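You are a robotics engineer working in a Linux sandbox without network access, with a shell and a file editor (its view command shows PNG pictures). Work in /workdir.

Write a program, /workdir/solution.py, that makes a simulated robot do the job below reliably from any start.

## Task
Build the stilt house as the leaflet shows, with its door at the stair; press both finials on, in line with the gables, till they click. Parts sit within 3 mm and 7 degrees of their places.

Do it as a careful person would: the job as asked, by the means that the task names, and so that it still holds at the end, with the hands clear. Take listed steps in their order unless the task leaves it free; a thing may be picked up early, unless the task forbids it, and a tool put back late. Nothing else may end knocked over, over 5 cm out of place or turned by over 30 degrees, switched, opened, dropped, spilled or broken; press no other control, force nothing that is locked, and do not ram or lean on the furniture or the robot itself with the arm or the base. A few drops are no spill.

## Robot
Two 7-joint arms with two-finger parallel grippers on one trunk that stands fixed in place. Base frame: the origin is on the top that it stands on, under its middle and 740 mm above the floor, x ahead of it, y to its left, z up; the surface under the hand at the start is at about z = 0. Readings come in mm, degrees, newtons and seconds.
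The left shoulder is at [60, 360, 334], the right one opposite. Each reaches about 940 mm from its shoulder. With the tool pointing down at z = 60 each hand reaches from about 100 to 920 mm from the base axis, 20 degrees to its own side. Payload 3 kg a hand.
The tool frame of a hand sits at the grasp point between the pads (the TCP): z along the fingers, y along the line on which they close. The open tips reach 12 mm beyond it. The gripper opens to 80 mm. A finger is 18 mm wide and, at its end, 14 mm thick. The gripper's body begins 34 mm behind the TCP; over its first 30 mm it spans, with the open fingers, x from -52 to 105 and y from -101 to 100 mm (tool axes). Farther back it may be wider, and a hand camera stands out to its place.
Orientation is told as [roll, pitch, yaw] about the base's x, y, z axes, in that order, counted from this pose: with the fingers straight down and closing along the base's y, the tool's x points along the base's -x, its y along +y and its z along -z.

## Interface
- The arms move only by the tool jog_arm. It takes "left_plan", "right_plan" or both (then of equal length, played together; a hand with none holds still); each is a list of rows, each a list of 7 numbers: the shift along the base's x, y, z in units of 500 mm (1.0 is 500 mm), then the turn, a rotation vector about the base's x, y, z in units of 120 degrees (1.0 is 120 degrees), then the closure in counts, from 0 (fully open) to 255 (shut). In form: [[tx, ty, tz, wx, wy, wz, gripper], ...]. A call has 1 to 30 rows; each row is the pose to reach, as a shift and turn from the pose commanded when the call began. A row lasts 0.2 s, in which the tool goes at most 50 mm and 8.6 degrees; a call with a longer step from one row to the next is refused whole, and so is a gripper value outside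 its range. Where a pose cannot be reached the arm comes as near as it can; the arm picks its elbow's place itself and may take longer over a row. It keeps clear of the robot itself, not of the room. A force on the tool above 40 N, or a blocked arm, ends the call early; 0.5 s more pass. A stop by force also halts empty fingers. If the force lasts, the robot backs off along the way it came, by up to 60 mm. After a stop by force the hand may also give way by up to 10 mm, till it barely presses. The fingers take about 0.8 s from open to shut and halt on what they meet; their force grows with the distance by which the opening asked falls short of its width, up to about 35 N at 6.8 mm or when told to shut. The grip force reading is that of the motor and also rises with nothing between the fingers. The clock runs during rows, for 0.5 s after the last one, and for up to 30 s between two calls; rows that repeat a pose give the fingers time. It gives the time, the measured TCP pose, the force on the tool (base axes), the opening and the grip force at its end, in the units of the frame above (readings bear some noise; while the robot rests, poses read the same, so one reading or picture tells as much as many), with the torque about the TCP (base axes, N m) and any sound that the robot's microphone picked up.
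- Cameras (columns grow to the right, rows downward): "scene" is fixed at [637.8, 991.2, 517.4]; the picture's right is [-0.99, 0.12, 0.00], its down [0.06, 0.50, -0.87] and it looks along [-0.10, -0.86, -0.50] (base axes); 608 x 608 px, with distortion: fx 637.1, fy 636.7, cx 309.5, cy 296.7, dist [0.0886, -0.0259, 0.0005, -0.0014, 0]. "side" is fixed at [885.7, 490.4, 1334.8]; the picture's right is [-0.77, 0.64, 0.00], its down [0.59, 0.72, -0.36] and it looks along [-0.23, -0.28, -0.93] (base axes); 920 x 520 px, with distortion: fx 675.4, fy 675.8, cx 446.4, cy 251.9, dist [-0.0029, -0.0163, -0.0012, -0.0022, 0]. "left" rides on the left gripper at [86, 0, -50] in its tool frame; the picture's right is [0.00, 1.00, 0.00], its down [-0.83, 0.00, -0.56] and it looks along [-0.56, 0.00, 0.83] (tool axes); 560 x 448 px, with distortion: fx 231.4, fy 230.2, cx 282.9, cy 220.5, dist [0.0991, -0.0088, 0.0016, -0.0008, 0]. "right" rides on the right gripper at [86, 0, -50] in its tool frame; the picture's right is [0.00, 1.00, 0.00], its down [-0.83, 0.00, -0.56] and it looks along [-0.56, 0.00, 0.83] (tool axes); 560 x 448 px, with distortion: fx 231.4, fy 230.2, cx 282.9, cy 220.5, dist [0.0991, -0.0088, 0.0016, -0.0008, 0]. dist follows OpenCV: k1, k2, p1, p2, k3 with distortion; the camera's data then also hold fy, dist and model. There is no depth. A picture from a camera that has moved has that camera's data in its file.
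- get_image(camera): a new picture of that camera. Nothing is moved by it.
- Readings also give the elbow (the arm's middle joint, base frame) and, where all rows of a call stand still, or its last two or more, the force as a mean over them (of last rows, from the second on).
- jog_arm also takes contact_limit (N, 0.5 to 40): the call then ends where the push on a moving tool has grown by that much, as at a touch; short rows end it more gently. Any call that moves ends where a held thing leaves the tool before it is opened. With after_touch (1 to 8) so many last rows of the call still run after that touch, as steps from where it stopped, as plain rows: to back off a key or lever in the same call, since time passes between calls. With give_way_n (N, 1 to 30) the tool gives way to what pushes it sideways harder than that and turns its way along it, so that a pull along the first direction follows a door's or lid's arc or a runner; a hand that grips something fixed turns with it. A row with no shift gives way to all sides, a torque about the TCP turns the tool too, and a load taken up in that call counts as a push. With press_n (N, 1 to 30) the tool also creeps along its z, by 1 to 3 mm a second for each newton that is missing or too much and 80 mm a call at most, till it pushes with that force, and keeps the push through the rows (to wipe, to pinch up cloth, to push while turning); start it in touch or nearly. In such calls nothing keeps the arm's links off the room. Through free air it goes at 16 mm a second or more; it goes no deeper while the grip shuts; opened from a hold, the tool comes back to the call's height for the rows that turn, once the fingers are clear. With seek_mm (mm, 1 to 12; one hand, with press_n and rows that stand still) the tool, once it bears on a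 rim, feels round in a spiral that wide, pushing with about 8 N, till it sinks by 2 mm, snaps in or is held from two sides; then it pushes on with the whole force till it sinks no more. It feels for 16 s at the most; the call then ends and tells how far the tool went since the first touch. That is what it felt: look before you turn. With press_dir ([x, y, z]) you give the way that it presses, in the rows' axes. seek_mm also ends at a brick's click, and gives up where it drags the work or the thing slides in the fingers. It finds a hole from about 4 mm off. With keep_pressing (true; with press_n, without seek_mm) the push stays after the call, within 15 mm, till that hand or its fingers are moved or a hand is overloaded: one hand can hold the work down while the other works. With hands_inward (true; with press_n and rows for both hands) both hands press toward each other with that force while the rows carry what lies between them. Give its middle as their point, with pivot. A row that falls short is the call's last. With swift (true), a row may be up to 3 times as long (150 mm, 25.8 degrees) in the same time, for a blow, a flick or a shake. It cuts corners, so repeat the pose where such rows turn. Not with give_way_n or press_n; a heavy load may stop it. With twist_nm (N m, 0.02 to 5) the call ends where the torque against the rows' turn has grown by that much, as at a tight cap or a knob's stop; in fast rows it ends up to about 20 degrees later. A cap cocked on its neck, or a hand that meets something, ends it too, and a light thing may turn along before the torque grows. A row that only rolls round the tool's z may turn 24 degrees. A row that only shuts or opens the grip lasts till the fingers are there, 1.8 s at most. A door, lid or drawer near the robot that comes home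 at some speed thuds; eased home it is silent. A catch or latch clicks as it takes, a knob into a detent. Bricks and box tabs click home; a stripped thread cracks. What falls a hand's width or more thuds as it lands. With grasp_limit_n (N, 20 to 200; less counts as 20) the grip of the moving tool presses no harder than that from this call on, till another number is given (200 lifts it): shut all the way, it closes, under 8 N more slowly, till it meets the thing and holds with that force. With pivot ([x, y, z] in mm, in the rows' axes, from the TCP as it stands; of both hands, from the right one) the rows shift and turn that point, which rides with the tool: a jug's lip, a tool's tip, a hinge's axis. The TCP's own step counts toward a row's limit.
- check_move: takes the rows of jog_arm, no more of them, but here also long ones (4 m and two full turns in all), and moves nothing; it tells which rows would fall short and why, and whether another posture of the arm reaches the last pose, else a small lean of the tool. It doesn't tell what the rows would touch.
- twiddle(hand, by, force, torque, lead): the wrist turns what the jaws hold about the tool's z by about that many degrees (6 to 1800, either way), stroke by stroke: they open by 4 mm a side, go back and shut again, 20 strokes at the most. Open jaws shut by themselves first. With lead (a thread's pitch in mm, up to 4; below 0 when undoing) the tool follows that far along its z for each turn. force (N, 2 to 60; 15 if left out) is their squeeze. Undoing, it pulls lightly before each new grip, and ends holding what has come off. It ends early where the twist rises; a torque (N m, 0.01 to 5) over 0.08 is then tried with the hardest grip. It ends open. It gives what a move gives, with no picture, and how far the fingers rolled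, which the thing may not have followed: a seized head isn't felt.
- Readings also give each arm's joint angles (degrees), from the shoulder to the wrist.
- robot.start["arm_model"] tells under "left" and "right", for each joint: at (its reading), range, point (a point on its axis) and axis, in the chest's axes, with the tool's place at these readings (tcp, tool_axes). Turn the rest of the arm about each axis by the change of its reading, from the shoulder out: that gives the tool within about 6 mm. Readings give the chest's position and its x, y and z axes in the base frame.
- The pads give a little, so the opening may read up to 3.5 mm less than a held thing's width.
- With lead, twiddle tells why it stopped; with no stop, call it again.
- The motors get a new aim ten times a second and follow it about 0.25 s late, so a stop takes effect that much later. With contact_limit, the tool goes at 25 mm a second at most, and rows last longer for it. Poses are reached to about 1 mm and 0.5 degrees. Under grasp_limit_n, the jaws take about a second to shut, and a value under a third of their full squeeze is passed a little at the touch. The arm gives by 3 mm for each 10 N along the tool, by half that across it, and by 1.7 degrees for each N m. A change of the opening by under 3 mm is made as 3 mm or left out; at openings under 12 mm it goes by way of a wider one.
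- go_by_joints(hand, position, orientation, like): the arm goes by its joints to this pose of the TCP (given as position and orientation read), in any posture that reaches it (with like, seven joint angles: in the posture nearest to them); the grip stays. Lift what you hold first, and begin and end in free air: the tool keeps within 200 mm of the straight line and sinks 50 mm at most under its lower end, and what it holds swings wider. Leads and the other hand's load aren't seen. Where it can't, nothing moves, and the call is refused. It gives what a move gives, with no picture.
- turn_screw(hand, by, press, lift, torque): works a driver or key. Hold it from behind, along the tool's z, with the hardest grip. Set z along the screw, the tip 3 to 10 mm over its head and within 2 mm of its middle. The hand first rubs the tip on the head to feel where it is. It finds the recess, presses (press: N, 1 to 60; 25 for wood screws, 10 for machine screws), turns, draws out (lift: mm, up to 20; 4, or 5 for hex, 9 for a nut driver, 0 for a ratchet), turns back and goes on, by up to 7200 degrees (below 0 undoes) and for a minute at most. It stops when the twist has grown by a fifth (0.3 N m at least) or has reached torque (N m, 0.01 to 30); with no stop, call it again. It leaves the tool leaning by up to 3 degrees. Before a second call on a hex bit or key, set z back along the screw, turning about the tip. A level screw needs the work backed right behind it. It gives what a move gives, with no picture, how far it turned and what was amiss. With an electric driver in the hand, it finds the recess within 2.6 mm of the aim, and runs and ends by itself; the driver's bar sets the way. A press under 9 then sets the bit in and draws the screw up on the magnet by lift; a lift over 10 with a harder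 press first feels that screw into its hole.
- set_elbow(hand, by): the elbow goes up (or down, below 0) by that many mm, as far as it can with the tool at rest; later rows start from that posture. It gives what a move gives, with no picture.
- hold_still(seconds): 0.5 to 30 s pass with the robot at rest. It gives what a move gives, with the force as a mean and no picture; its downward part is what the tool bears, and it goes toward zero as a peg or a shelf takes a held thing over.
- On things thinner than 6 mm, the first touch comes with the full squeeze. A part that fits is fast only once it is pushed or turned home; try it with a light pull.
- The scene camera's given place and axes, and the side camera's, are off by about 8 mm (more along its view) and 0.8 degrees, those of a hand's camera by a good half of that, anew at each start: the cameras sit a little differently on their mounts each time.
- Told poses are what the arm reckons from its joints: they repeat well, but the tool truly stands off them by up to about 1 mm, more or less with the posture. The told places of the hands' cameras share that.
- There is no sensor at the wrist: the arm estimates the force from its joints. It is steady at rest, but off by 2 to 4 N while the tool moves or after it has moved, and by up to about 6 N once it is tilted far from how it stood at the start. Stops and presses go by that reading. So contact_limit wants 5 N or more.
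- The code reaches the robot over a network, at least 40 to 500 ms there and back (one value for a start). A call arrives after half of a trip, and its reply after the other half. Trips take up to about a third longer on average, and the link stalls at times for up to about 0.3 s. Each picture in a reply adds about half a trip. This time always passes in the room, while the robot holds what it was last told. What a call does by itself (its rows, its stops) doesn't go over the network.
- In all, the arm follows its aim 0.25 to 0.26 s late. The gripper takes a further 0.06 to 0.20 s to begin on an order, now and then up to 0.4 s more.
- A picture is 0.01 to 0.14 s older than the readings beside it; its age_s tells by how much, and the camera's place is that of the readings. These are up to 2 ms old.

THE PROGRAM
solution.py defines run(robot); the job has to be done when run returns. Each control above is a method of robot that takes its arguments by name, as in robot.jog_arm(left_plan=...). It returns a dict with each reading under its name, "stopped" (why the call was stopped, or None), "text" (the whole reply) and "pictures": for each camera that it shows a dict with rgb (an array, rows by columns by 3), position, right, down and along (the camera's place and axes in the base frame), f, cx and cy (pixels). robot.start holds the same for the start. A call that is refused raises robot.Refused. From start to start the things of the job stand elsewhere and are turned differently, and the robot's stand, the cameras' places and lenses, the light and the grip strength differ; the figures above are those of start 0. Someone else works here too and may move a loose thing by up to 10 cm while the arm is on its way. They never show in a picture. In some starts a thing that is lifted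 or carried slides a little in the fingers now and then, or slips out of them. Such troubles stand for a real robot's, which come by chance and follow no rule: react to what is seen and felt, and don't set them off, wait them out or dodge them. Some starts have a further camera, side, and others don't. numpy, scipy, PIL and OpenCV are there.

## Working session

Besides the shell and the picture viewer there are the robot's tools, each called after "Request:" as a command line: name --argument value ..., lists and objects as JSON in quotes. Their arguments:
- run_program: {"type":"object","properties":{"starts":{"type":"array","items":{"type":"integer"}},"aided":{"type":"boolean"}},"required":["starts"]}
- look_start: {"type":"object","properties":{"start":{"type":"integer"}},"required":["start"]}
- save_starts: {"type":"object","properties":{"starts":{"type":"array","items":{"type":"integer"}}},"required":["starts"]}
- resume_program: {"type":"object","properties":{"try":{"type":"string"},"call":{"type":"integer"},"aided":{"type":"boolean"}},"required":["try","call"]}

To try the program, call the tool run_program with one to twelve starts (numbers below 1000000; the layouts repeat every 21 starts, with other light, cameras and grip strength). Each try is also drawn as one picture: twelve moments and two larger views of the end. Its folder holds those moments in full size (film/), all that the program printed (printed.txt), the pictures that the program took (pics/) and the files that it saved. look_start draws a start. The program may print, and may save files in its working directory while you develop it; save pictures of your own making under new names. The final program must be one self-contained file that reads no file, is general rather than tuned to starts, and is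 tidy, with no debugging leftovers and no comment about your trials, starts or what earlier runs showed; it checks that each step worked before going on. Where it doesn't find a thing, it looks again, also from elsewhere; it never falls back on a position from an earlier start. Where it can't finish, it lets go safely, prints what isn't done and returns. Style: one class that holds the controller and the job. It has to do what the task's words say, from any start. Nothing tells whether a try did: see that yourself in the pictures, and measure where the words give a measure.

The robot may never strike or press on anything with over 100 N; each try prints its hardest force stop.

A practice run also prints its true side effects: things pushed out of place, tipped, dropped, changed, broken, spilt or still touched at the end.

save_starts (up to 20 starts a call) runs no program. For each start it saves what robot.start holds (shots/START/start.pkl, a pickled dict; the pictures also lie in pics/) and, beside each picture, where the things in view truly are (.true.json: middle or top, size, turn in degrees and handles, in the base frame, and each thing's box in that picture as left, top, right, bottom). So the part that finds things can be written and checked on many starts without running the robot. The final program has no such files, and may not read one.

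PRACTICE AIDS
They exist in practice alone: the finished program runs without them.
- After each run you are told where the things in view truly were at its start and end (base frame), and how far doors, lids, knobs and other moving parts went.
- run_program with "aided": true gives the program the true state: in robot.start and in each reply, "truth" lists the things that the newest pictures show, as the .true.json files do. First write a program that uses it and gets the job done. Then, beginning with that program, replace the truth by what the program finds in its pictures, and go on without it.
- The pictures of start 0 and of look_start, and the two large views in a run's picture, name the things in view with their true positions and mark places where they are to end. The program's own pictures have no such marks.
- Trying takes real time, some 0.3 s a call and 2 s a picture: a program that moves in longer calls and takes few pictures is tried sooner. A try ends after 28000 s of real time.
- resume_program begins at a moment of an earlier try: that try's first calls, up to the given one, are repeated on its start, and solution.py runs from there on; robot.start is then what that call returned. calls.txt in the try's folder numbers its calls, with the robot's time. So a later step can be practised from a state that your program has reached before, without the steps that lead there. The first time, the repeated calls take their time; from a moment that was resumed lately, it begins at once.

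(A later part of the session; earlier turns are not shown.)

View /workdir/v/a.png

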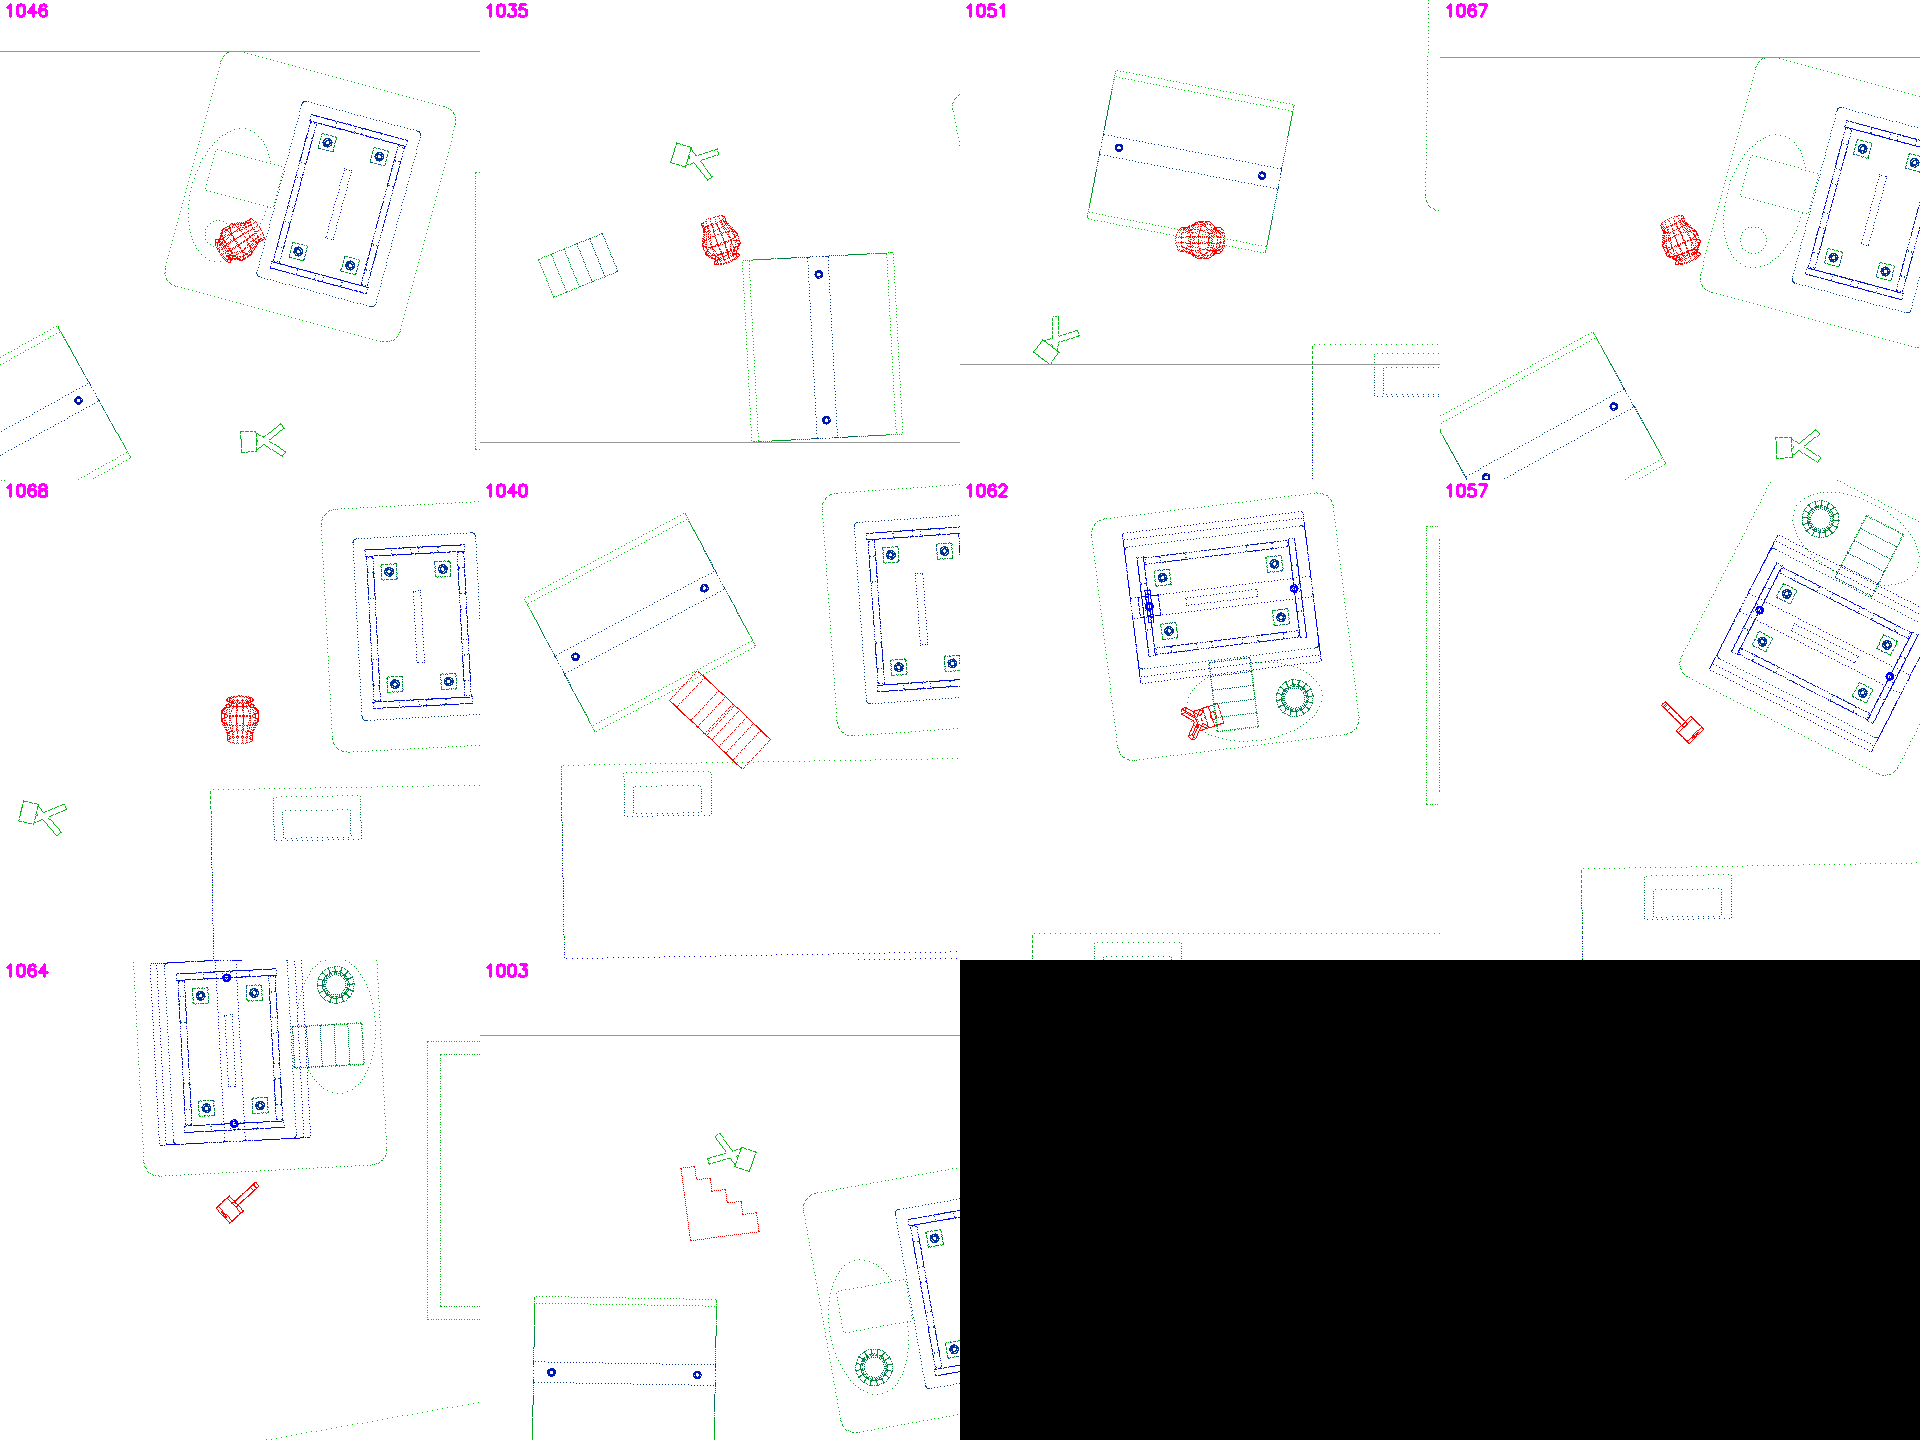

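```bash
cd /workdir/dev; export OMP_NUM_THREADS=1 OPENBLAS_NUM_THREADS=1; cat ../src/p3_arm.py; cat > /tmp/t.py <<'E'
import sys; sys.path.insert(0,'/workdir/dev')
from fake2 import *
for seed in (1003,1008):
  b=fallen(seed,'jar,stair,roof,floor,finial'.split(',')); log=[]; faked(b,log); b.width=0
  seat=b.open_seats()[0]
  for k in range(2):
    th=b.candidates(seat)[0]; goals=b.goals(seat); p=b.plan_pass(th,goals); b.pass_on(th,p)
  arm=b.holder(th); acc=b.way_in(th,goals[0]); print(arm.tool[:3,3],arm.joints,'->',acc.top.tool[:3,3],acc.top.joints,acc.low.joints,'limits',arm.limits.T)
  print(b.route(arm,acc.top) is not None); b.park(b.other(arm)); print(b.route(arm,acc.top) is not None, b.gap(acc.top))
  ends=(arm,b.changed(arm,tool=acc.top.tool,joints=acc.top.joints))
  for e in ends: print([int(bool(b.leg(e,c,b.gap))) for c in [[]]+list(b.porches(e))])
  print(b.park(arm),arm.joints,b.route(arm,acc.top) is not None)
E
python /tmp/t.py
```

```text
    # ------------------------------------------------------------------ the arms

    def make_arm(self, hand):
        start = self.robot.start
        model = start["arm_model"][hand]
        chest = self.pose(start["chest position"])
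        chest[:3, :3] = np.transpose(start["chest axes"])
        home = self.pose(model["tcp"])
        home[:3, :3] = Rotation.from_matrix(np.transpose(model["tool_axes"])).as_matrix()
        return Record(name=hand, at=np.array(model["at"]), limits=np.array(model["range"]),
                      points=self.carry(chest, np.array(model["point"])), home=chest @ home,
                      axes=self.unit(np.array(model["axis"]) @ chest[:3, :3].T),
                      eye=np.eye(4), sightings=[], bias=np.zeros(3), white=None,
                      vain=[], view=None, closure=0, load=None, grasp=None, width=0)

    def note_readings(self, reply):
        for hand, arm in self.arms.items():
            arm.told = self.pose(reply[f"{hand}_position"])
            arm.told[:3, :3] = Rotation.from_euler(
                "xyz", reply[f"{hand}_orientation"], degrees=True).as_matrix()
            arm.told = arm.told @ self.TOOL_DOWN
            arm.tool = self.moved(arm.told, arm.bias)
            arm.joints = np.array(reply[f"{hand}_joint angles"], float)
            arm.opening = reply[f"{hand}_gripper_width"]
            arm.force = np.array(reply[f"{hand}_wrist_force"], float)
            if arm.load:
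                arm.load.pose = arm.tool @ arm.grasp

    def other(self, arm):
        return self.arms["left" if arm.name == "right" else "right"]

    @staticmethod
    def chain(arm, joints):
        """The tool's pose, and a point and the axis of each joint, at these angles."""
        turns = Rotation.from_rotvec(arm.axes * np.radians(joints - arm.at)[:, None]).as_matrix()
        link, points, axes = np.eye(4), np.empty((7, 3)), np.empty((7, 3))
        for k, turn in enumerate(turns):
            points[k] = link[:3, :3] @ arm.points[k] + link[:3, 3]
            axes[k] = link[:3, :3] @ arm.axes[k]
            link[:3, :3] = link[:3, :3] @ turn
            link[:3, 3] = points[k] - link[:3, :3] @ arm.points[k]
        return link @ arm.home, points, axes

    def solve(self, arm, goal, joints, rounds=8):
        """Joint angles near the given ones that reach a pose, or None."""
        low, high = arm.limits[:, 0] + 2, arm.limits[:, 1] - 2
        for _ in range(rounds):
            tool, points, axes = self.chain(arm, joints)
            shift, turn = self.difference(tool, goal)
            if norm(shift) < 1 and norm(turn) < 0.5:
                return joints
            error = np.concatenate([shift / 300, np.radians(turn)])
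            error *= min(1, 0.5 / norm(error))
            rates = np.hstack([np.cross(axes, tool[:3, 3] - points) / 300, axes]).T
            for _ in range(2):
                step = np.degrees(rates.T @ np.linalg.solve(rates @ rates.T + 1e-3 * np.eye(6),
                                                            error))
                stuck = ((joints <= low) & (step < 0)) | ((joints >= high) & (step > 0))
                if not stuck.any():
                    break
                rates[:, stuck] = 0
            joints = np.clip(joints + step, low, high)
        return None

    def posture_for(self, arm, goal):
        """Joint angles for a pose, found from the plain posture that faces it."""
        x, y, _ = goal[:3, 3] - 200 * goal[:3, 2] - arm.points[0]
        joints = np.array([np.degrees(np.arctan2(y, x)) * arm.axes[0, 2], 10, 0, 125, 0, 45, 0])
        tool, _, axes = self.chain(arm, joints)
        twist = self.twist(tool, goal) * np.sign(axes[6, 2])
        middle = arm.limits[6].mean()
        joints[6] = np.clip((twist - middle + 180) % 360 - 180 + middle, *arm.limits[6])
        return self.solve(arm, goal, joints, rounds=25)

    @staticmethod
    def twist(start, end):
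        """The part about the vertical of the turn between two poses."""
        turn = end[..., :2, :3] @ start[:2, :3].T
        return np.degrees(np.arctan2(turn[..., 1, 0] - turn[..., 0, 1], turn[..., 0, 0] + turn[..., 1, 1]))

    def link_balls(self, arm):
        """Rows of middle and radius that enclose the arm from its elbow to its flange."""
        tool, points, axes = self.chain(arm, arm.joints)
        elbow, wrist, flange = points[3], points[4], points[6]
        back = axes[4] * np.sign(axes[4] @ (elbow - wrist))
        balls = [(*points[2], 72), (*elbow, 75), (*wrist, 56)]
        balls += [(*(wrist + back * length), 60) for length in (90, 170, 250, 330)]
        balls += [(*(wrist + back * length + axes[5] * side), 52)
                  for length in (0, 80) for side in (-70, 70)]
        balls += [(*(flange - tool[:3, 2] * length), 52) for length in (50, 105, 145)]
        return np.array(balls)

    def foot_balls(self):
        """Rows of middle and radius that enclose the columns under both shoulders."""
        return np.array([(x + ahead, y, z, radius) for x, y, _ in
                         (arm.points[0] for arm in self.arms.values())
                         for ahead, z, radius in ((-25, 20, 105), (0, 110, 70), (0, 190, 68),
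                                                  (0, 260, 75), (0, 335, 125))])

    def arm_balls(self, arm):
        """Rows of middle and radius that enclose the arm with its hand and its load."""
        hand = np.array([(0, -70, -70, 52), (0, 0, -70, 58), (0, 70, -70, 52), (0, 0, -130, 90),
                         (85, 0, -55, 30), (0, -35, -10, 38), (0, 35, -10, 38)], float)
        if arm.load:
            hand = np.vstack([hand, [*self.carry(arm.grasp, arm.load.shape.middle),
                                     arm.load.shape.radius]])
        hand[:, :3] = self.carry(arm.tool, hand[:, :3])
        return np.vstack([self.link_balls(arm), hand])

    @staticmethod
    def hand_boxes(opening):
        """The hand in its tool frame as boxes by two corners; the first four are the fingers."""
        half = opening / 2
        return np.array([[(-9.5, half, -10), (9.5, half + 15, 12)],
                         [(-9.5, -half - 15, -10), (9.5, -half, 12)],
                         [(-11, half, -36), (11, half + 26, -10)],
                         [(-11, -half - 26, -36), (11, -half, -10)],
                         [(-21, -102, -52), (21, 102, -34)],
                         [(-32, -104, -105), (32, 104, -52)],
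                         [(-53, -18, -88), (-27, 18, -37)],
                         [(70, -16, -90), (107, 16, -43)],
                         [(30, -8, -100), (75, 8, -65)],
                         [(-47, -100, -155), (47, 100, -100)]], float)

[612.  -3. 330.] [  13.   23.    6.   97.   58.   77. -183.] -> [514. 150. 194.] [ 61.  55.  -7.  56. -21.  99. -43.] [ 60.  67.  -7.  53. -21.  90. -39.] limits [[-164.  -99. -164.    6. -164.  -33. -209.]
 [ 164.   99.  164.  174.  164.  179.  119.]]
False
False -37.00605364483698
[1, 1, 1, 1, 1, 1, 1, 1, 1, 1, 1, 1, 1]
[1, 1, 1, 1, 1, 1, 1, 1, 1, 1, 0, 0, 1]
None [ -6. -20.  -4. 142.  -2.  58.  -9.] False
[607. -11. 331.] [  22.    7.    8.  121.   77.   30. -173.] -> [542. 144. 194.] [ 60.  53.  -9.  59. -25.  93. -50.] [ 59.  66.  -8.  57. -24.  84. -45.] limits [[-164.  -99. -164.    6. -164.  -33. -209.]
 [ 164.   99.  164.  174.  164.  179.  119.]]
False
False -25.450820327339898
[1, 1, 1, 1, 1, 1, 1, 1, 1, 1, 1, 1, 1]
[1, 1, 1, 1, 1, 1, 1, 1, 1, 1, 0, 0, 1]
None [-13. -20.   3. 142.   1.  58. -12.] False
```

```bash
cd /workdir/dev; export OMP_NUM_THREADS=1 OPENBLAS_NUM_THREADS=1; python - <<'E'
from ed import *
method('p7','park','''
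    def park(self, arm, *others):
        """Takes an arm up and out to its own side, if it can be, clear of some stances of the other."""
        side = np.sign(arm.points[0, 1])
        stances = (self.stance(arm, self.pose((x, side * y, 320)) @ self.TOOL_DOWN)
                   for x, y in ((480, 440), (420, 540), (560, 380), (330, 700)))
        stances = sorted(filter(None, stances),
                         key=lambda stance: any(self.gap_between(stance, other) < 25 for other in others))
        return any(self.try_travel(arm, stance) for stance in stances)
''')
sub('p7','''                self.park(aside)
''','''                self.park(aside, *[goal] * (aside is not arm))
''')
sub('p8','''                return
        self.park(watcher)''','''                return
        self.park(watcher, *stances)''')
method('p8','free_spots','''
    def free_spots(self, thing):
        """A few spots on the table with room for a part: the handiest on the left, then on the right."""
        spots = np.mgrid[330:720:30, -300:600:30].reshape(2, -1).T.astype(float)
        spots = spots[self.from_edge(spots) > norm(thing.shape.half[:2]) + 20]
        others = np.vstack([self.carry(each.pose, each.shape.cloud.T[::5])[:, :2]
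                            for each in self.standing(thing)])
        room = cdist(spots, others).min(axis=1) - norm(thing.shape.half[:2])
        from_house = norm(spots - self.board.pose[:2, 3], axis=1) - thing.shape.radius
        costs = (0.2 * abs(spots[:, 0] - 540) + 0.05 * abs(spots[:, 1] - 350)
                 - np.minimum(room, 80) - 0.7 * np.minimum(from_house, 290))
        best = []
        for count, usable in ((3, room > 10), (5, (room > 10) & (spots[:, 1] < 0))):
            for spot in spots[usable][np.argsort(costs[usable])]:
                if len(best) < count and all(norm(spot - other) > 70 for other in best):
                    best.append(spot)
        return best
''')
sub('p8','''    def over(self, tool, height):''','''    def rough_grasps(self, thing):
        """Grips across a small part as it lies, from any side. The pads will turn it as they shut."""
        points = dict.fromkeys(tuple(pinch[0]) for pinch in thing.shape.pinches if thing.shape.radius < 45)
        grasps = []
        for point, yaw, lean, back in itertools.product(list(points)[:3], range(0, 360, 15),
                                                        range(-45, 46, 15), (3, 7, 10)):
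            tool = (self.pose(self.carry(thing.pose, np.array(point)), (0, 0, yaw))
                    @ self.pose(turn=(0, lean, 0)) @ self.TOOL_DOWN @ self.pose((0, 0, -back)))
            x, y, z = self.carry(inv(tool) @ thing.pose, thing.shape.cloud.T).T
            low, high = np.percentile(y[(abs(x) < 12) & (z < 14)], (0, 100))
            grasps.append(Record(tool=inv(thing.pose) @ tool @ self.pose((0, (low + high) / 2, 0)),
                                 width=high - low, rough=True, cost=3 * (high - low) + back ** 2))
        return grasps

    def over(self, tool, height):''')
method('p8','plan_aside','''
    def plan_aside(self, thing, rest, suits=lambda: True, height=0, grasps=None):
        """A move that lays a part in a rest at a free spot where it suits; or None."""
        known = {}
        for spot in self.free_spots(thing):
            poses = [self.raised(pose, height) for pose in self.lying_poses(thing, spot, rest)]
            while poses and (plan := self.plan_move(thing, poses, grasps, known=known)):
                plan.pose = poses.pop(plan.index)
                with self.supposing([thing], plan.pose):
                    if suits():
                        return plan
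        return None
''')
sub('p8','shape.grasps.append(Record(tool=tool, width=width, cost=cost))','shape.grasps.append(Record(tool=tool, width=width, rough=False, cost=cost))')
sub('p8','if shape.radius < 24:','if shape.radius < 27:')
sub('p91','if max(grasp.width - 4.5, 1.5) < arm.opening < grasp.width + 3:','if max(0 if grasp.rough else grasp.width - 4.5, 1.5) < arm.opening < grasp.width + 3:')
sub('p91','width=4, cost=0)','width=4, rough=False, cost=0)')
sub('p92','''            self.drag(thing, plan)
''','''            self.drag(thing, plan)
        elif thing.astray and (plan := self.plan_aside(thing, thing.pose, grasps=self.rough_grasps(thing))):
            self.lay_aside(thing, plan)
            self.lose(thing, "had to be fetched out")
''')
sub('p2','''pinches=[((x, 0, 24), (0, 1, 0), 6, (0, 5)) for x in (0, -15, 15)])''','''pinches=[((x, 0, 24), (0, 1, 0), 6, (0, 5)) for x in (0, -15, 15)]
            + [((x, 42 * side, 4), (0, 0, 1), 8, (0,), self.FAIR_COST) for x in (0, -62, 62) for side in (-1, 1)])''')
sub('p2','29, (0, 5))','29, (0, 5, 8))')
E
sed -i 's/def pk(arm): b.parks+=1; park(arm)/def pk(arm,*o): b.parks+=1; return park(arm,*o)/' fake.py
cat > some.sh <<'E'
#!/bin/bash
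# some.sh "kinds" seeds..
cd /workdir/dev; export OMP_NUM_THREADS=1 OPENBLAS_NUM_THREADS=1 KINDS="$1"; shift
echo $@ | tr ' ' '\n' | timeout 560 xargs -P2 -n1 timeout 300 python fake2.py 2>&1 | cut -c1-230
E
chmod +x some.sh; ./some.sh jar,stair,roof,floor,finial 032_start126/cp_277 1003 1008 1046 1035 1051 1067 1068 1040 1062 1057 1064 1004 1009 1026 1042 1052 1059 1077
```

```text
1003 stair [597. 274.  16.] up[-1.0, 0.0, -0.0] ok 4s stai l 20/20 c78; PASS l w57>32 leans 58/58
1008 stair [696. 300.  16.] up[-1.0, -0.0, 0.0] ok 3s stai l 20/20 c73; PASS l w54>32 leans 53/53
1046 jar [586. 136.  32.] up[-0.8, -0.5, 0.3] ok 2s jar l 34/40 c116 g2
1035 jar [548. 370.  14.] up[-0.9, 0.2, 0.3] ok 5s jar l 8/8 c57 g2; jar l 25/50 c139 g3
1051 jar [403. 348.  22.] up[-0.8, -0.2, 0.5] ok 11s jar l 0/0 c463 g3; jar l 39/20 c51
1067 jar [591. 210.  14.] up[-0.9, -0.2, 0.3] ok 5s jar l 33/33 c116 g6; jar l 43/30 c68
1068 jar [412. 228.  14.] up[-0.9, -0.2, 0.3] ok 8s jar l 15/15 c136; jar l 43/30 c70 g8
1040 stair [388. 260.   9.] up[0.0, 0.7, -0.7] FAIL the stair cannot be gripped 7s 
1062 finial [488. 129.  32.] up[0.6, -0.0, -0.8] ok 40s fini r 45/45 c262 g5; fini r 19/19 c19; PASS r w16>16 leans 84/84
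1057 finial [414. 218.  10.] up[-0.0, 1.0, 0.1] ok 26s fini l 20/70 c96; fini l 0/0 c1; fini l 15/15 c178; fini l 41/40 c78
032_start126/cp_277 jar [603. 555.  17.] up[0.0, -0.0, -1.0] FAIL the jar cannot be gripped 152s jar l 1/1 c0; jar l 1/1 c0; jar l 1/1 c0
1004 floor [629. 283.  17.] up[0.0, -0.5, -0.8] FAIL the floor cannot be gripped 0s 
1009 floor [650. 206.  17.] up[0.0, -0.5, -0.8] FAIL the floor cannot be gripped 0s 
1026 floor [554. 189.  17.] up[0.0, -0.5, -0.8] FAIL the floor cannot be gripped 1s 
1042 floor [541. 303.  20.] up[0.1, -0.4, -0.9] FAIL the floor cannot be gripped 1s 
1052 floor [465. 495.  17.] up[-0.0, -0.5, -0.8] FAIL the floor cannot be gripped 1s 
1059 floor [547. 299.  17.] up[-0.0, -0.5, -0.8] FAIL the floor cannot be gripped 0s 
1077 floor [606. 516.  17.] up[0.0, 0.5, -0.8] FAIL the floor cannot be gripped 0s 
1064 finial [515.  98.  10.] up[0.0, 1.0, 0.1] ok 53s fini l 40/50 c91; fini l 0/0 c5; fini r 39/39 c133 g4; fini r 13/13 c58; PASS r w34.3>16 leans 60/60
```

```bash
cd /workdir/dev; export OMP_NUM_THREADS=1 OPENBLAS_NUM_THREADS=1 KINDS=jar,stair,roof,floor,finial; python t8.py 1004 1052 1040; cat > /tmp/t.py <<'E'
import sys; sys.path.insert(0,'/workdir/dev')
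from t8 import *
b=load('032_start126/cp_277'); th=[t for t in b.things if t.astray and not t.seat][0]; print(len(b.grasps(th.shape)))
def leans(pose,held=False):
    L={}
    for g in b.grasps(th.shape):
        tool=pose@g.tool; l=round(b.lean(tool,(0,0,-1)))
        if g.width==29 and l<80 and b.hand_gap(tool,36,[],10)>=2: L.setdefault(l,[]).append(round(g.cost))
    print({k:min(v) for k,v in sorted(L.items()) if k>25})
leans(th.pose)
for t in ((-90,0,0),(0,90,0),(-73,0,0)): leans(b.lying_poses(th,np.array([540,480.]),b.pose(turn=t))[0])
b=load('1004'); th=[t for t in b.things if t.astray and not t.seat][0]
for g in b.grasps(th.shape):
    tool=th.pose@g.tool
    if g.width==8 and b.lean(tool,(0,0,-1))<66: print(tool[:3,3],b.lean(tool,(0,0,-1)).round(),b.least(b.hand_boxes(10),tool,2).round(),b.hand_gap(tool,16,[],10))
E
python /tmp/t.py
```

```text
floor [629. 283.  17.] normal [-0.58, 0.62, -0.53] lowest 0.0 headroom True
   [((8, 'table0'), 34)]
floor [465. 495.  17.] normal [0.25, -0.81, -0.53] lowest 0.0 headroom True
   [((8, 'table0'), 34)]
stair [388. 260.   9.] normal [0.49, 0.52, 0.7] lowest 0.0 headroom True
   [((32, 'leaflet'), 16), ((32, 'table'), 4), ((32, 'table0'), 58), ((54, 'table0'), 44), ((57, 'table0'), 44)]
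2976
{29: 5, 30: 5, 31: 5, 39: 5, 40: 5, 41: 5, 44: 29, 45: 29, 46: 29, 49: 8, 50: 29, 51: 29}
{30: 5, 40: 5, 42: 35, 45: 29, 47: 36, 50: 8, 52: 35}
{30: 5, 40: 5, 42: 31, 45: 29, 47: 35, 50: 8, 52: 31}
{26: 35, 27: 5, 28: 29, 31: 36, 33: 5, 35: 38, 37: 5, 43: 5, 47: 5}
[649. 262.  51.] 58.0 -18.0 -17.855340856354843
[649. 262.  51.] 58.0 -18.0 -17.855340856354843
[649. 262.  51.] 59.0 -20.0 -20.05108238028474
[649. 262.  51.] 59.0 -20.0 -20.05108238028474
[649. 262.  51.] 60.0 -23.0 -22.725092927322294
[649. 262.  51.] 60.0 -23.0 -22.725092927322308
[649. 262.  51.] 63.0 -26.0 -25.79603019304122
[649. 262.  51.] 63.0 -26.0 -25.796187438424298
[649. 262.  51.] 60.0 -23.0 -22.72523308224433
[649. 262.  51.] 60.0 -23.0 -22.725233082244316
[649. 262.  51.] 59.0 -20.0 -20.051201186209326
[649. 262.  51.] 59.0 -20.0 -20.051201186209326
[694. 304.  51.] 58.0 -18.0 -17.855479392504705
[694. 304.  51.] 58.0 -18.0 -17.855479392504705
[694. 304.  51.] 59.0 -20.0 -20.051220916434602
[694. 304.  51.] 59.0 -20.0 -20.051220916434602
[694. 304.  51.] 60.0 -23.0 -22.725231463472156
[694. 304.  51.] 63.0 -26.0 -25.79632597457416
[694. 304.  51.] 63.0 -26.0 -25.79632597457416
[694. 304.  51.] 60.0 -23.0 -22.725371618394192
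[694. 304.  51.] 60.0 -23.0 -22.725371618394178
[694. 304.  51.] 59.0 -20.0 -20.051339722359188
[694. 304.  51.] 59.0 -20.0 -20.051339722359188
[604. 220.  51.] 58.0 -18.0 -17.85520232020498
[604. 220.  51.] 58.0 -18.0 -17.85520232020498
[604. 220.  51.] 59.0 -20.0 -20.050943844134878
[604. 220.  51.] 59.0 -20.0 -20.050943844134878
[604. 220.  51.] 60.0 -23.0 -22.72495439117243
[604. 220.  51.] 60.0 -23.0 -22.724954391172446
[604. 220.  51.] 63.0 -26.0 -25.795891656891357
[604. 220.  51.] 63.0 -26.0 -25.795891656891357
[604. 220.  51.] 60.0 -23.0 -22.725094546094454
[604. 220.  51.] 59.0 -20.0 -20.051062650059464
[604. 220.  51.] 59.0 -20.0 -20.051062650059464
```

```bash
cd /workdir/dev; export OMP_NUM_THREADS=1 OPENBLAS_NUM_THREADS=1; grep -h 'best place jar' ../runs/*/log.txt | awk '{print $NF}' | sort | uniq -c | tr '\n' ' '; python - <<'E'
from ed import *
method('p92','plan_tumble','''
    def plan_tumble(self, thing):
        """A move that lays a part which is upside down on one of its sides, as it may not turn all the way."""
        sides = [self.pose(turn=tilt * axis) for tilt in (-72, 72, -105, 105) for axis in np.eye(3)[:2]
                 if self.lean(thing.pose) > max(99, abs(tilt) + 20)]
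        return next(filter(None, (self.plan_aside(thing, side) for side in sides)), None)
''')
sub('p92','''                start = other.pose
                if plan := self.plan_aside(other, start, lambda: norm((other.pose - start)[:, 3]) > 70):
''','''                least = cdist([self.middle(other)], places).min() + 50
                if plan := self.plan_aside(other, other.pose,
                                           lambda: cdist([self.middle(other)], places).min() > least):
''')
E
./some.sh jar,stair,roof,floor,finial 032_start126/cp_277 1040 1002 1010 1016 1034 1048
```

```text
      1 -0.16]       1 -0.17]       1 -0.28]       1 -0.3]       1 -0.53]       1 -0.59]       1 -0.98]      12 -1.0]       6 0.02]       1 0.05]       1 0.18]       2 0.21]       1 0.25]       3 0.26]       1 0.51]       1 0.97]       8 1.0] 1040 stair [388. 260.   9.] up[0.0, 0.7, -0.7] FAIL the stair cannot be gripped 7s 
032_start126/cp_277 jar [603. 555.  17.] up[0.0, -0.0, -1.0] ok 41s jar l 51/25 c99 g6; jar l 35/35 c33; PASS l w29>29 leans 72/72
1010 floor [518. 240.  43.] up[-0.3, -0.3, -0.9] FAIL the floor cannot be gripped 1s 
1016 floor [500. 353.  72.] up[-0.2, -0.2, -1.0] ok 5s floo l 78/78 c301 g3; PASS l w8>6 leans 45/45
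1034 floor [539.  73.  56.] up[-0.4, -0.4, -0.8] ok 3s floo l 58/58 c233; PASS l w8>6 leans 58/58
1048 floor [527. 229.  31.] up[-0.0, 0.8, -0.6] ok 3s floo l 40/40 c209; PASS l w8>6 leans 45/45
1002 floor [690. 363.  60.] up[-0.2, -1.0, -0.2] FAIL the floor cannot be gripped 82s roof l 0/0 c2; NEIGH; roof l 0/0 c0; NEIGH
```

```bash
cd /workdir/dev; export OMP_NUM_THREADS=1 OPENBLAS_NUM_THREADS=1; python - <<'E'
from ed import *
method('p92','clear_neighbour','''
    def can_lift(self, thing):
        return self.plan_move(thing, [thing.pose], self.grasps(thing.shape) + self.rough_grasps(thing))

    def clear_neighbour(self, thing, goals):
        """Lays aside a loose part that hinders another one, where it lies or at its goal."""
        places = np.array([self.middle(thing), goals[0][:3, 3]])
        loose = sorted(filter(self.is_loose, self.standing(thing)),
                       key=lambda each: cdist(self.carry(each.pose, each.shape.corners), places).min())
        stuck = not self.can_lift(thing)
        for count in range(1, 6 if stuck else 3):
            with self.supposing(loose[:count], self.pose((0, 0, -1000))):
                helps = (self.can_lift(thing) if stuck else
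                         self.plan_move(thing, goals, dearest=self.FAIR_COST) or self.plan_regrip(thing, goals))
            for other in loose[count - 1::-1] if helps else []:
                least = cdist([self.middle(other)], places).min() + 50
                if plan := self.plan_aside(other, other.pose,
                                           lambda: cdist([self.middle(other)], places).min() > least):
                    self.lay_aside(other, plan)
                    return True
        return False
''')
E
./corpus.sh jar,stair,finial,finial,stilt,stilt,roof 1100 1400 /tmp/c2.txt
```

```text
Still running in the background as job /tmp/bash_jobs.1000/853098a963d8 (pid 8538).
```

```bash
wc -l < /tmp/c2.txt; grep -c ' ok ' /tmp/c2.txt; grep -v ' ok ' /tmp/c2.txt | cut -c1-200
```

```text
237
227
1110 stilt [522. -40.   6.] up[0.0, 1.0, 0.0] FAIL the stilt cannot be gripped 25s stil r 0/0 c20; stil r 0/0 c12
1137 stilt [615. -10.  22.] up[-0.2, 1.0, -0.1] FAIL the stilt cannot be gripped 136s stil r 0/0 c17; stil r 0/0 c30; stil r 0/0 c16; wind l 0/0 c29 g6; NEIGH; gabl l 0/0 c11; NEIGH; gabl l 0/0 c11; N
1149 roof [457. 148.  74.] up[-0.0, -0.8, 0.5] FAIL the roof cannot be gripped 3s 
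1153 jar [364. 224.  26.] up[-1.0, -0.2, -0.2] FAIL the jar cannot be gripped 24s 
1155 finial [512. 131.  53.] up[0.3, 0.9, -0.1] FAIL the finial cannot be gripped 50s fini l 20/20 c32; fini l 20/70 c97 g7; fini l 0/0 c2
1164 stair [559. 202.   9.] up[0.0, 0.7, -0.7] FAIL the stair cannot be gripped 16s 
1166 jar [390. 159.  32.] up[-0.9, -0.2, 0.3] FAIL the jar cannot be gripped 36s 
1177 stilt [521. -45.  21.] up[-0.0, 1.0, -0.0] FAIL the stilt cannot be gripped 49s stil r 0/0 c21; stil r 0/0 c8; stil r 0/0 c18; wind l 10/10 c36 g7; NEIGH; gabl l 0/0 c18; NEIGH; roof l 0/0 c2; NE
1231 finial [375. 212.  10.] up[0.0, 1.0, 0.1] FAIL the finial cannot be gripped 30s 
1317 finial [568. 159.  29.] up[-0.2, -1.0, 0.1] FAIL the finial cannot be gripped 22s 
```

```bash
sleep 240; cd /workdir/dev; export OMP_NUM_THREADS=1 OPENBLAS_NUM_THREADS=1 KINDS=jar,stair,finial,finial,stilt,stilt,roof; wc -l < /tmp/c2.txt; grep -v ' ok ' /tmp/c2.txt | tail -n +11 | cut -c1-120; sed -i 's/np.full((480,480,3)/np.full((360,360,3)/; s/np.int32(240+/np.int32(180+/' top.py; python top.py $(grep -v ' ok ' /tmp/c2.txt | cut -d' ' -f1 | head -12) | tr '\n' ';'
```

```text
273
1341 finial [353.  79.  27.] up[0.7, 0.7, 0.3] FAIL the finial cannot be gripped 38s fini l 30/30 c51; fini l 20/70 c112
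1342 finial [342. 219.  16.] up[0.4, 0.0, -0.9] FAIL the finial cannot be gripped 105s 
1360 finial [621. 118.  17.] up[-0.8, 0.0, 0.6] FAIL the finial cannot be gripped 33s fini l 20/20 c38 g8; fini l 40/50 
1110 headroom True;1137 headroom False;1149 headroom True;1153 headroom True;1155 headroom True;1164 headroom True;1166 headroom True;1177 headroom False;1231 headroom True;1317 headroom True;1341 headroom True;1342 headroom True;
```

View /workdir/v/a.png

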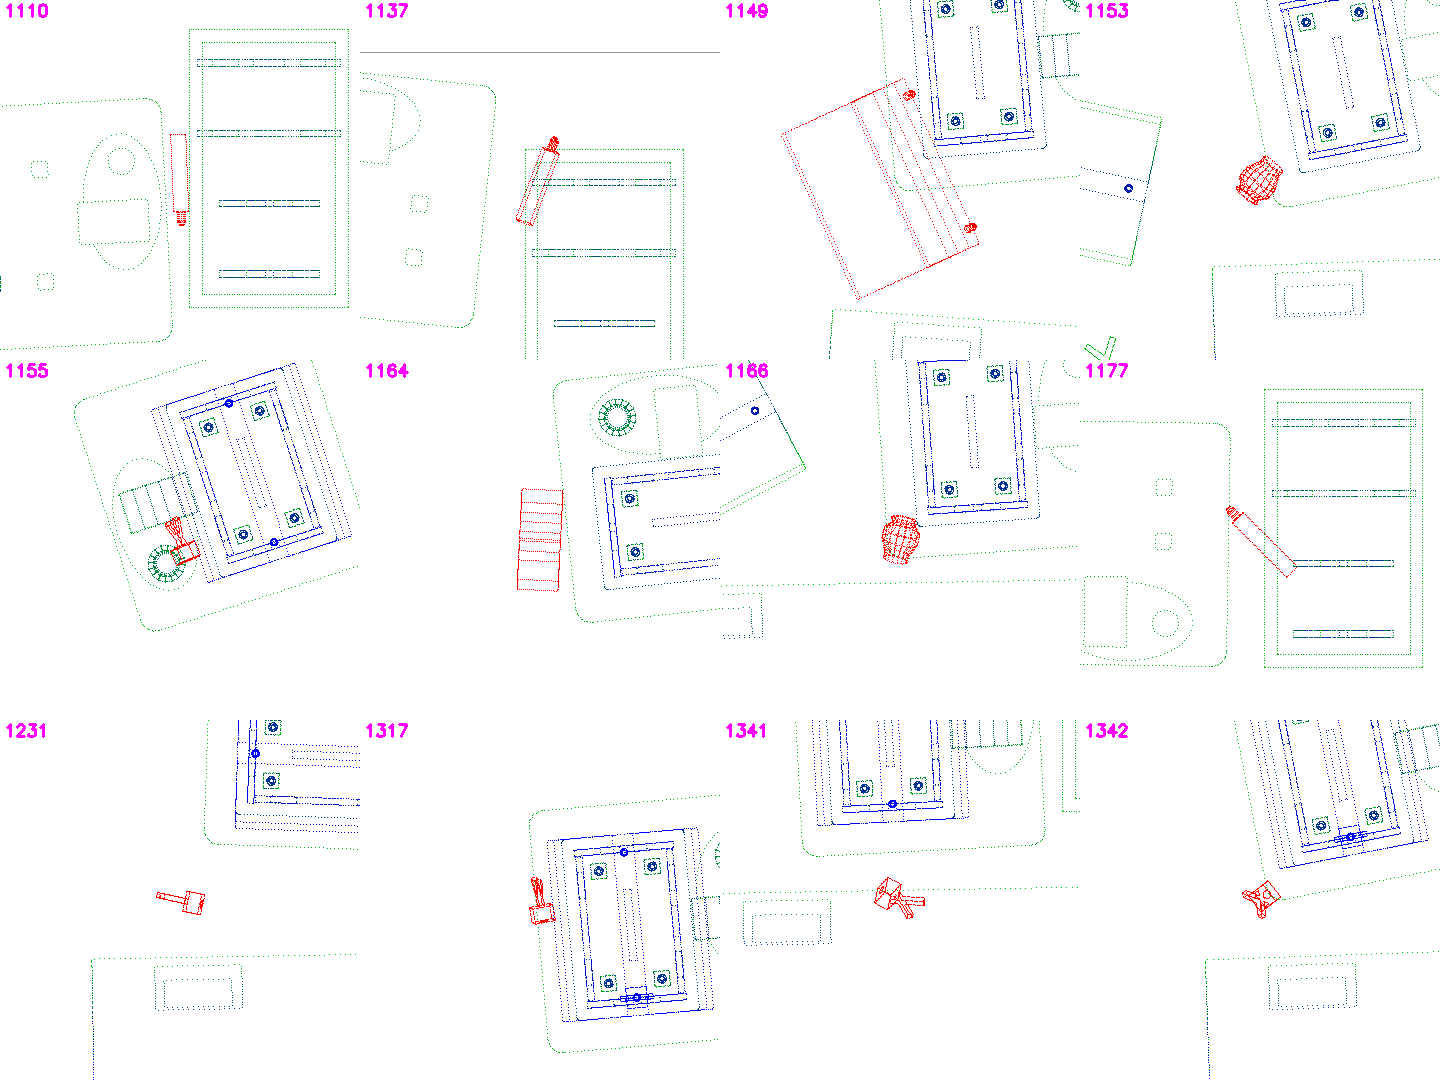

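```bash
cd /workdir; wc -l < /tmp/c2.txt; grep -c ' ok ' /tmp/c2.txt; pgrep -fc fake2.py
sed -n '/def plan_regrip/,/def candidates/p' src/p92_job.py
```

```text
301
287
0
    def plan_regrip(self, thing, goals):
        """A move that lays a part down so that one hand can then bring it to a goal, or None."""
        known = {}
        return self.plan_aside(thing, self.first_rests(thing.kind)[0],
                               lambda: self.plan_move(thing, goals, None, self.FAIR_COST, known))

    def plan_tumble(self, thing):
        """A move that lays a part which is upside down on one of its sides, as it may not turn all the way."""
        sides = [self.pose(turn=tilt * axis) for tilt in (-72, 72, -105, 105) for axis in np.eye(3)[:2]
                 if self.lean(thing.pose) > max(99, abs(tilt) + 20)]
        return next(filter(None, (self.plan_aside(thing, side) for side in sides)), None)

    def can_lift(self, thing):
        return self.plan_move(thing, [thing.pose], self.grasps(thing.shape) + self.rough_grasps(thing))

    def clear_neighbour(self, thing, goals):
        """Lays aside a loose part that hinders another one, where it lies or at its goal."""
        places = np.array([self.middle(thing), goals[0][:3, 3]])
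        loose = sorted(filter(self.is_loose, self.standing(thing)),
                       key=lambda each: cdist(self.carry(each.pose, each.shape.corners), places).min())
        stuck = not self.can_lift(thing)
        for count in range(1, 6 if stuck else 3):
            with self.supposing(loose[:count], self.pose((0, 0, -1000))):
                helps = (self.can_lift(thing) if stuck else
                         self.plan_move(thing, goals, dearest=self.FAIR_COST) or self.plan_regrip(thing, goals))
            for other in loose[count - 1::-1] if helps else []:
                least = cdist([self.middle(other)], places).min() + 50
                if plan := self.plan_aside(other, other.pose,
                                           lambda: cdist([self.middle(other)], places).min() > least):
                    self.lay_aside(other, plan)
                    return True
        return False

    def set_down(self, arm):
        """Frees a hand. Its part is laid down as it was laid out if that can be done, or else as it hangs."""
        thing = arm.load
        if plan := self.plan_aside(thing, self.first_rests(thing.kind)[0]):
            self.put_down(plan)
            return
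        for height in (0, 10, 25):
            if plan := self.plan_aside(thing, self.TOOL_DOWN @ arm.grasp, height=height):
                self.put_down(plan)
                self.lose(thing, "had to be laid down as it hung")
        raise RuntimeError(f"there is no room for the {thing.kind}")

    def empty_hands(self):
        for arm in self.arms.values():
            if arm.load:
                self.set_down(arm)

    def make_way(self, thing, goals):
        """Does one thing toward bringing a part to a goal, if one hand cannot do that at once."""
        holder = self.holder(thing)
        if (holder or thing.astray) and (plan := self.plan_pass(thing, goals)):
            self.pass_on(thing, plan)
        elif plan := self.plan_regrip(thing, goals):
            self.lay_aside(thing, plan)
        elif plan := self.plan_tumble(thing):
            self.lay_aside(thing, plan)
            self.lose(thing, "had to be laid on its side")
        elif holder:
            self.set_down(holder)
        elif thing.astray and (plan := self.plan_aside(thing, thing.pose)):
            self.lay_aside(thing, plan)
        elif thing.astray and (plan := self.plan_drag(thing)):
            self.drag(thing, plan)
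        elif thing.astray and (plan := self.plan_aside(thing, thing.pose, grasps=self.rough_grasps(thing))):
            self.lay_aside(thing, plan)
            self.lose(thing, "had to be fetched out")
        elif not self.clear_neighbour(thing, goals):
            if not (plan := self.plan_pass(thing, goals)):
                return False
            self.pass_on(thing, plan)
        return True

    def candidates(self, seat):
```

```bash
cd /workdir/dev; python - <<'E'
from ed import *
sub('p92','''        elif plan := self.plan_tumble(thing):
            self.lay_aside(thing, plan)
            self.lose(thing, "had to be laid on its side")
        elif holder:
            self.set_down(holder)
''','''        elif holder:
            self.set_down(holder)
        elif plan := self.plan_tumble(thing):
            self.lay_aside(thing, plan)
            self.lose(thing, "had to be laid on its side")
''')
method('p92','plan_tumble','''
    def plan_tumble(self, thing):
        """A move that turns a small part which is upside down half way back, onto a side; or None."""
        sides = [self.pose(turn=tilt * axis) for tilt in (-72, 72, -105, 105) for axis in np.eye(3)[:2]
                 if thing.shape.radius < self.SMALL and self.lean(thing.pose) > max(99, abs(tilt) + 20)]
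        return next(filter(None, (self.plan_aside(thing, side) for side in sides)), None)
''')
sub('p8','if thing.shape.radius < 45)','if thing.shape.radius < self.SMALL)')
sub('p0','''    FAIR_COST = 150
''','''    SMALL = 45
    FAIR_COST = 150
''')
E
cd ..; dev/build.sh dev "DROPS={'stilt':.1,'floor':.15,'window wall':.25,'door wall':.25,'gable':.15,'jar':.7,'stair':.7,'roof':.4,'finial':.5}\nMOST=6"
```

```text
(no output)
```

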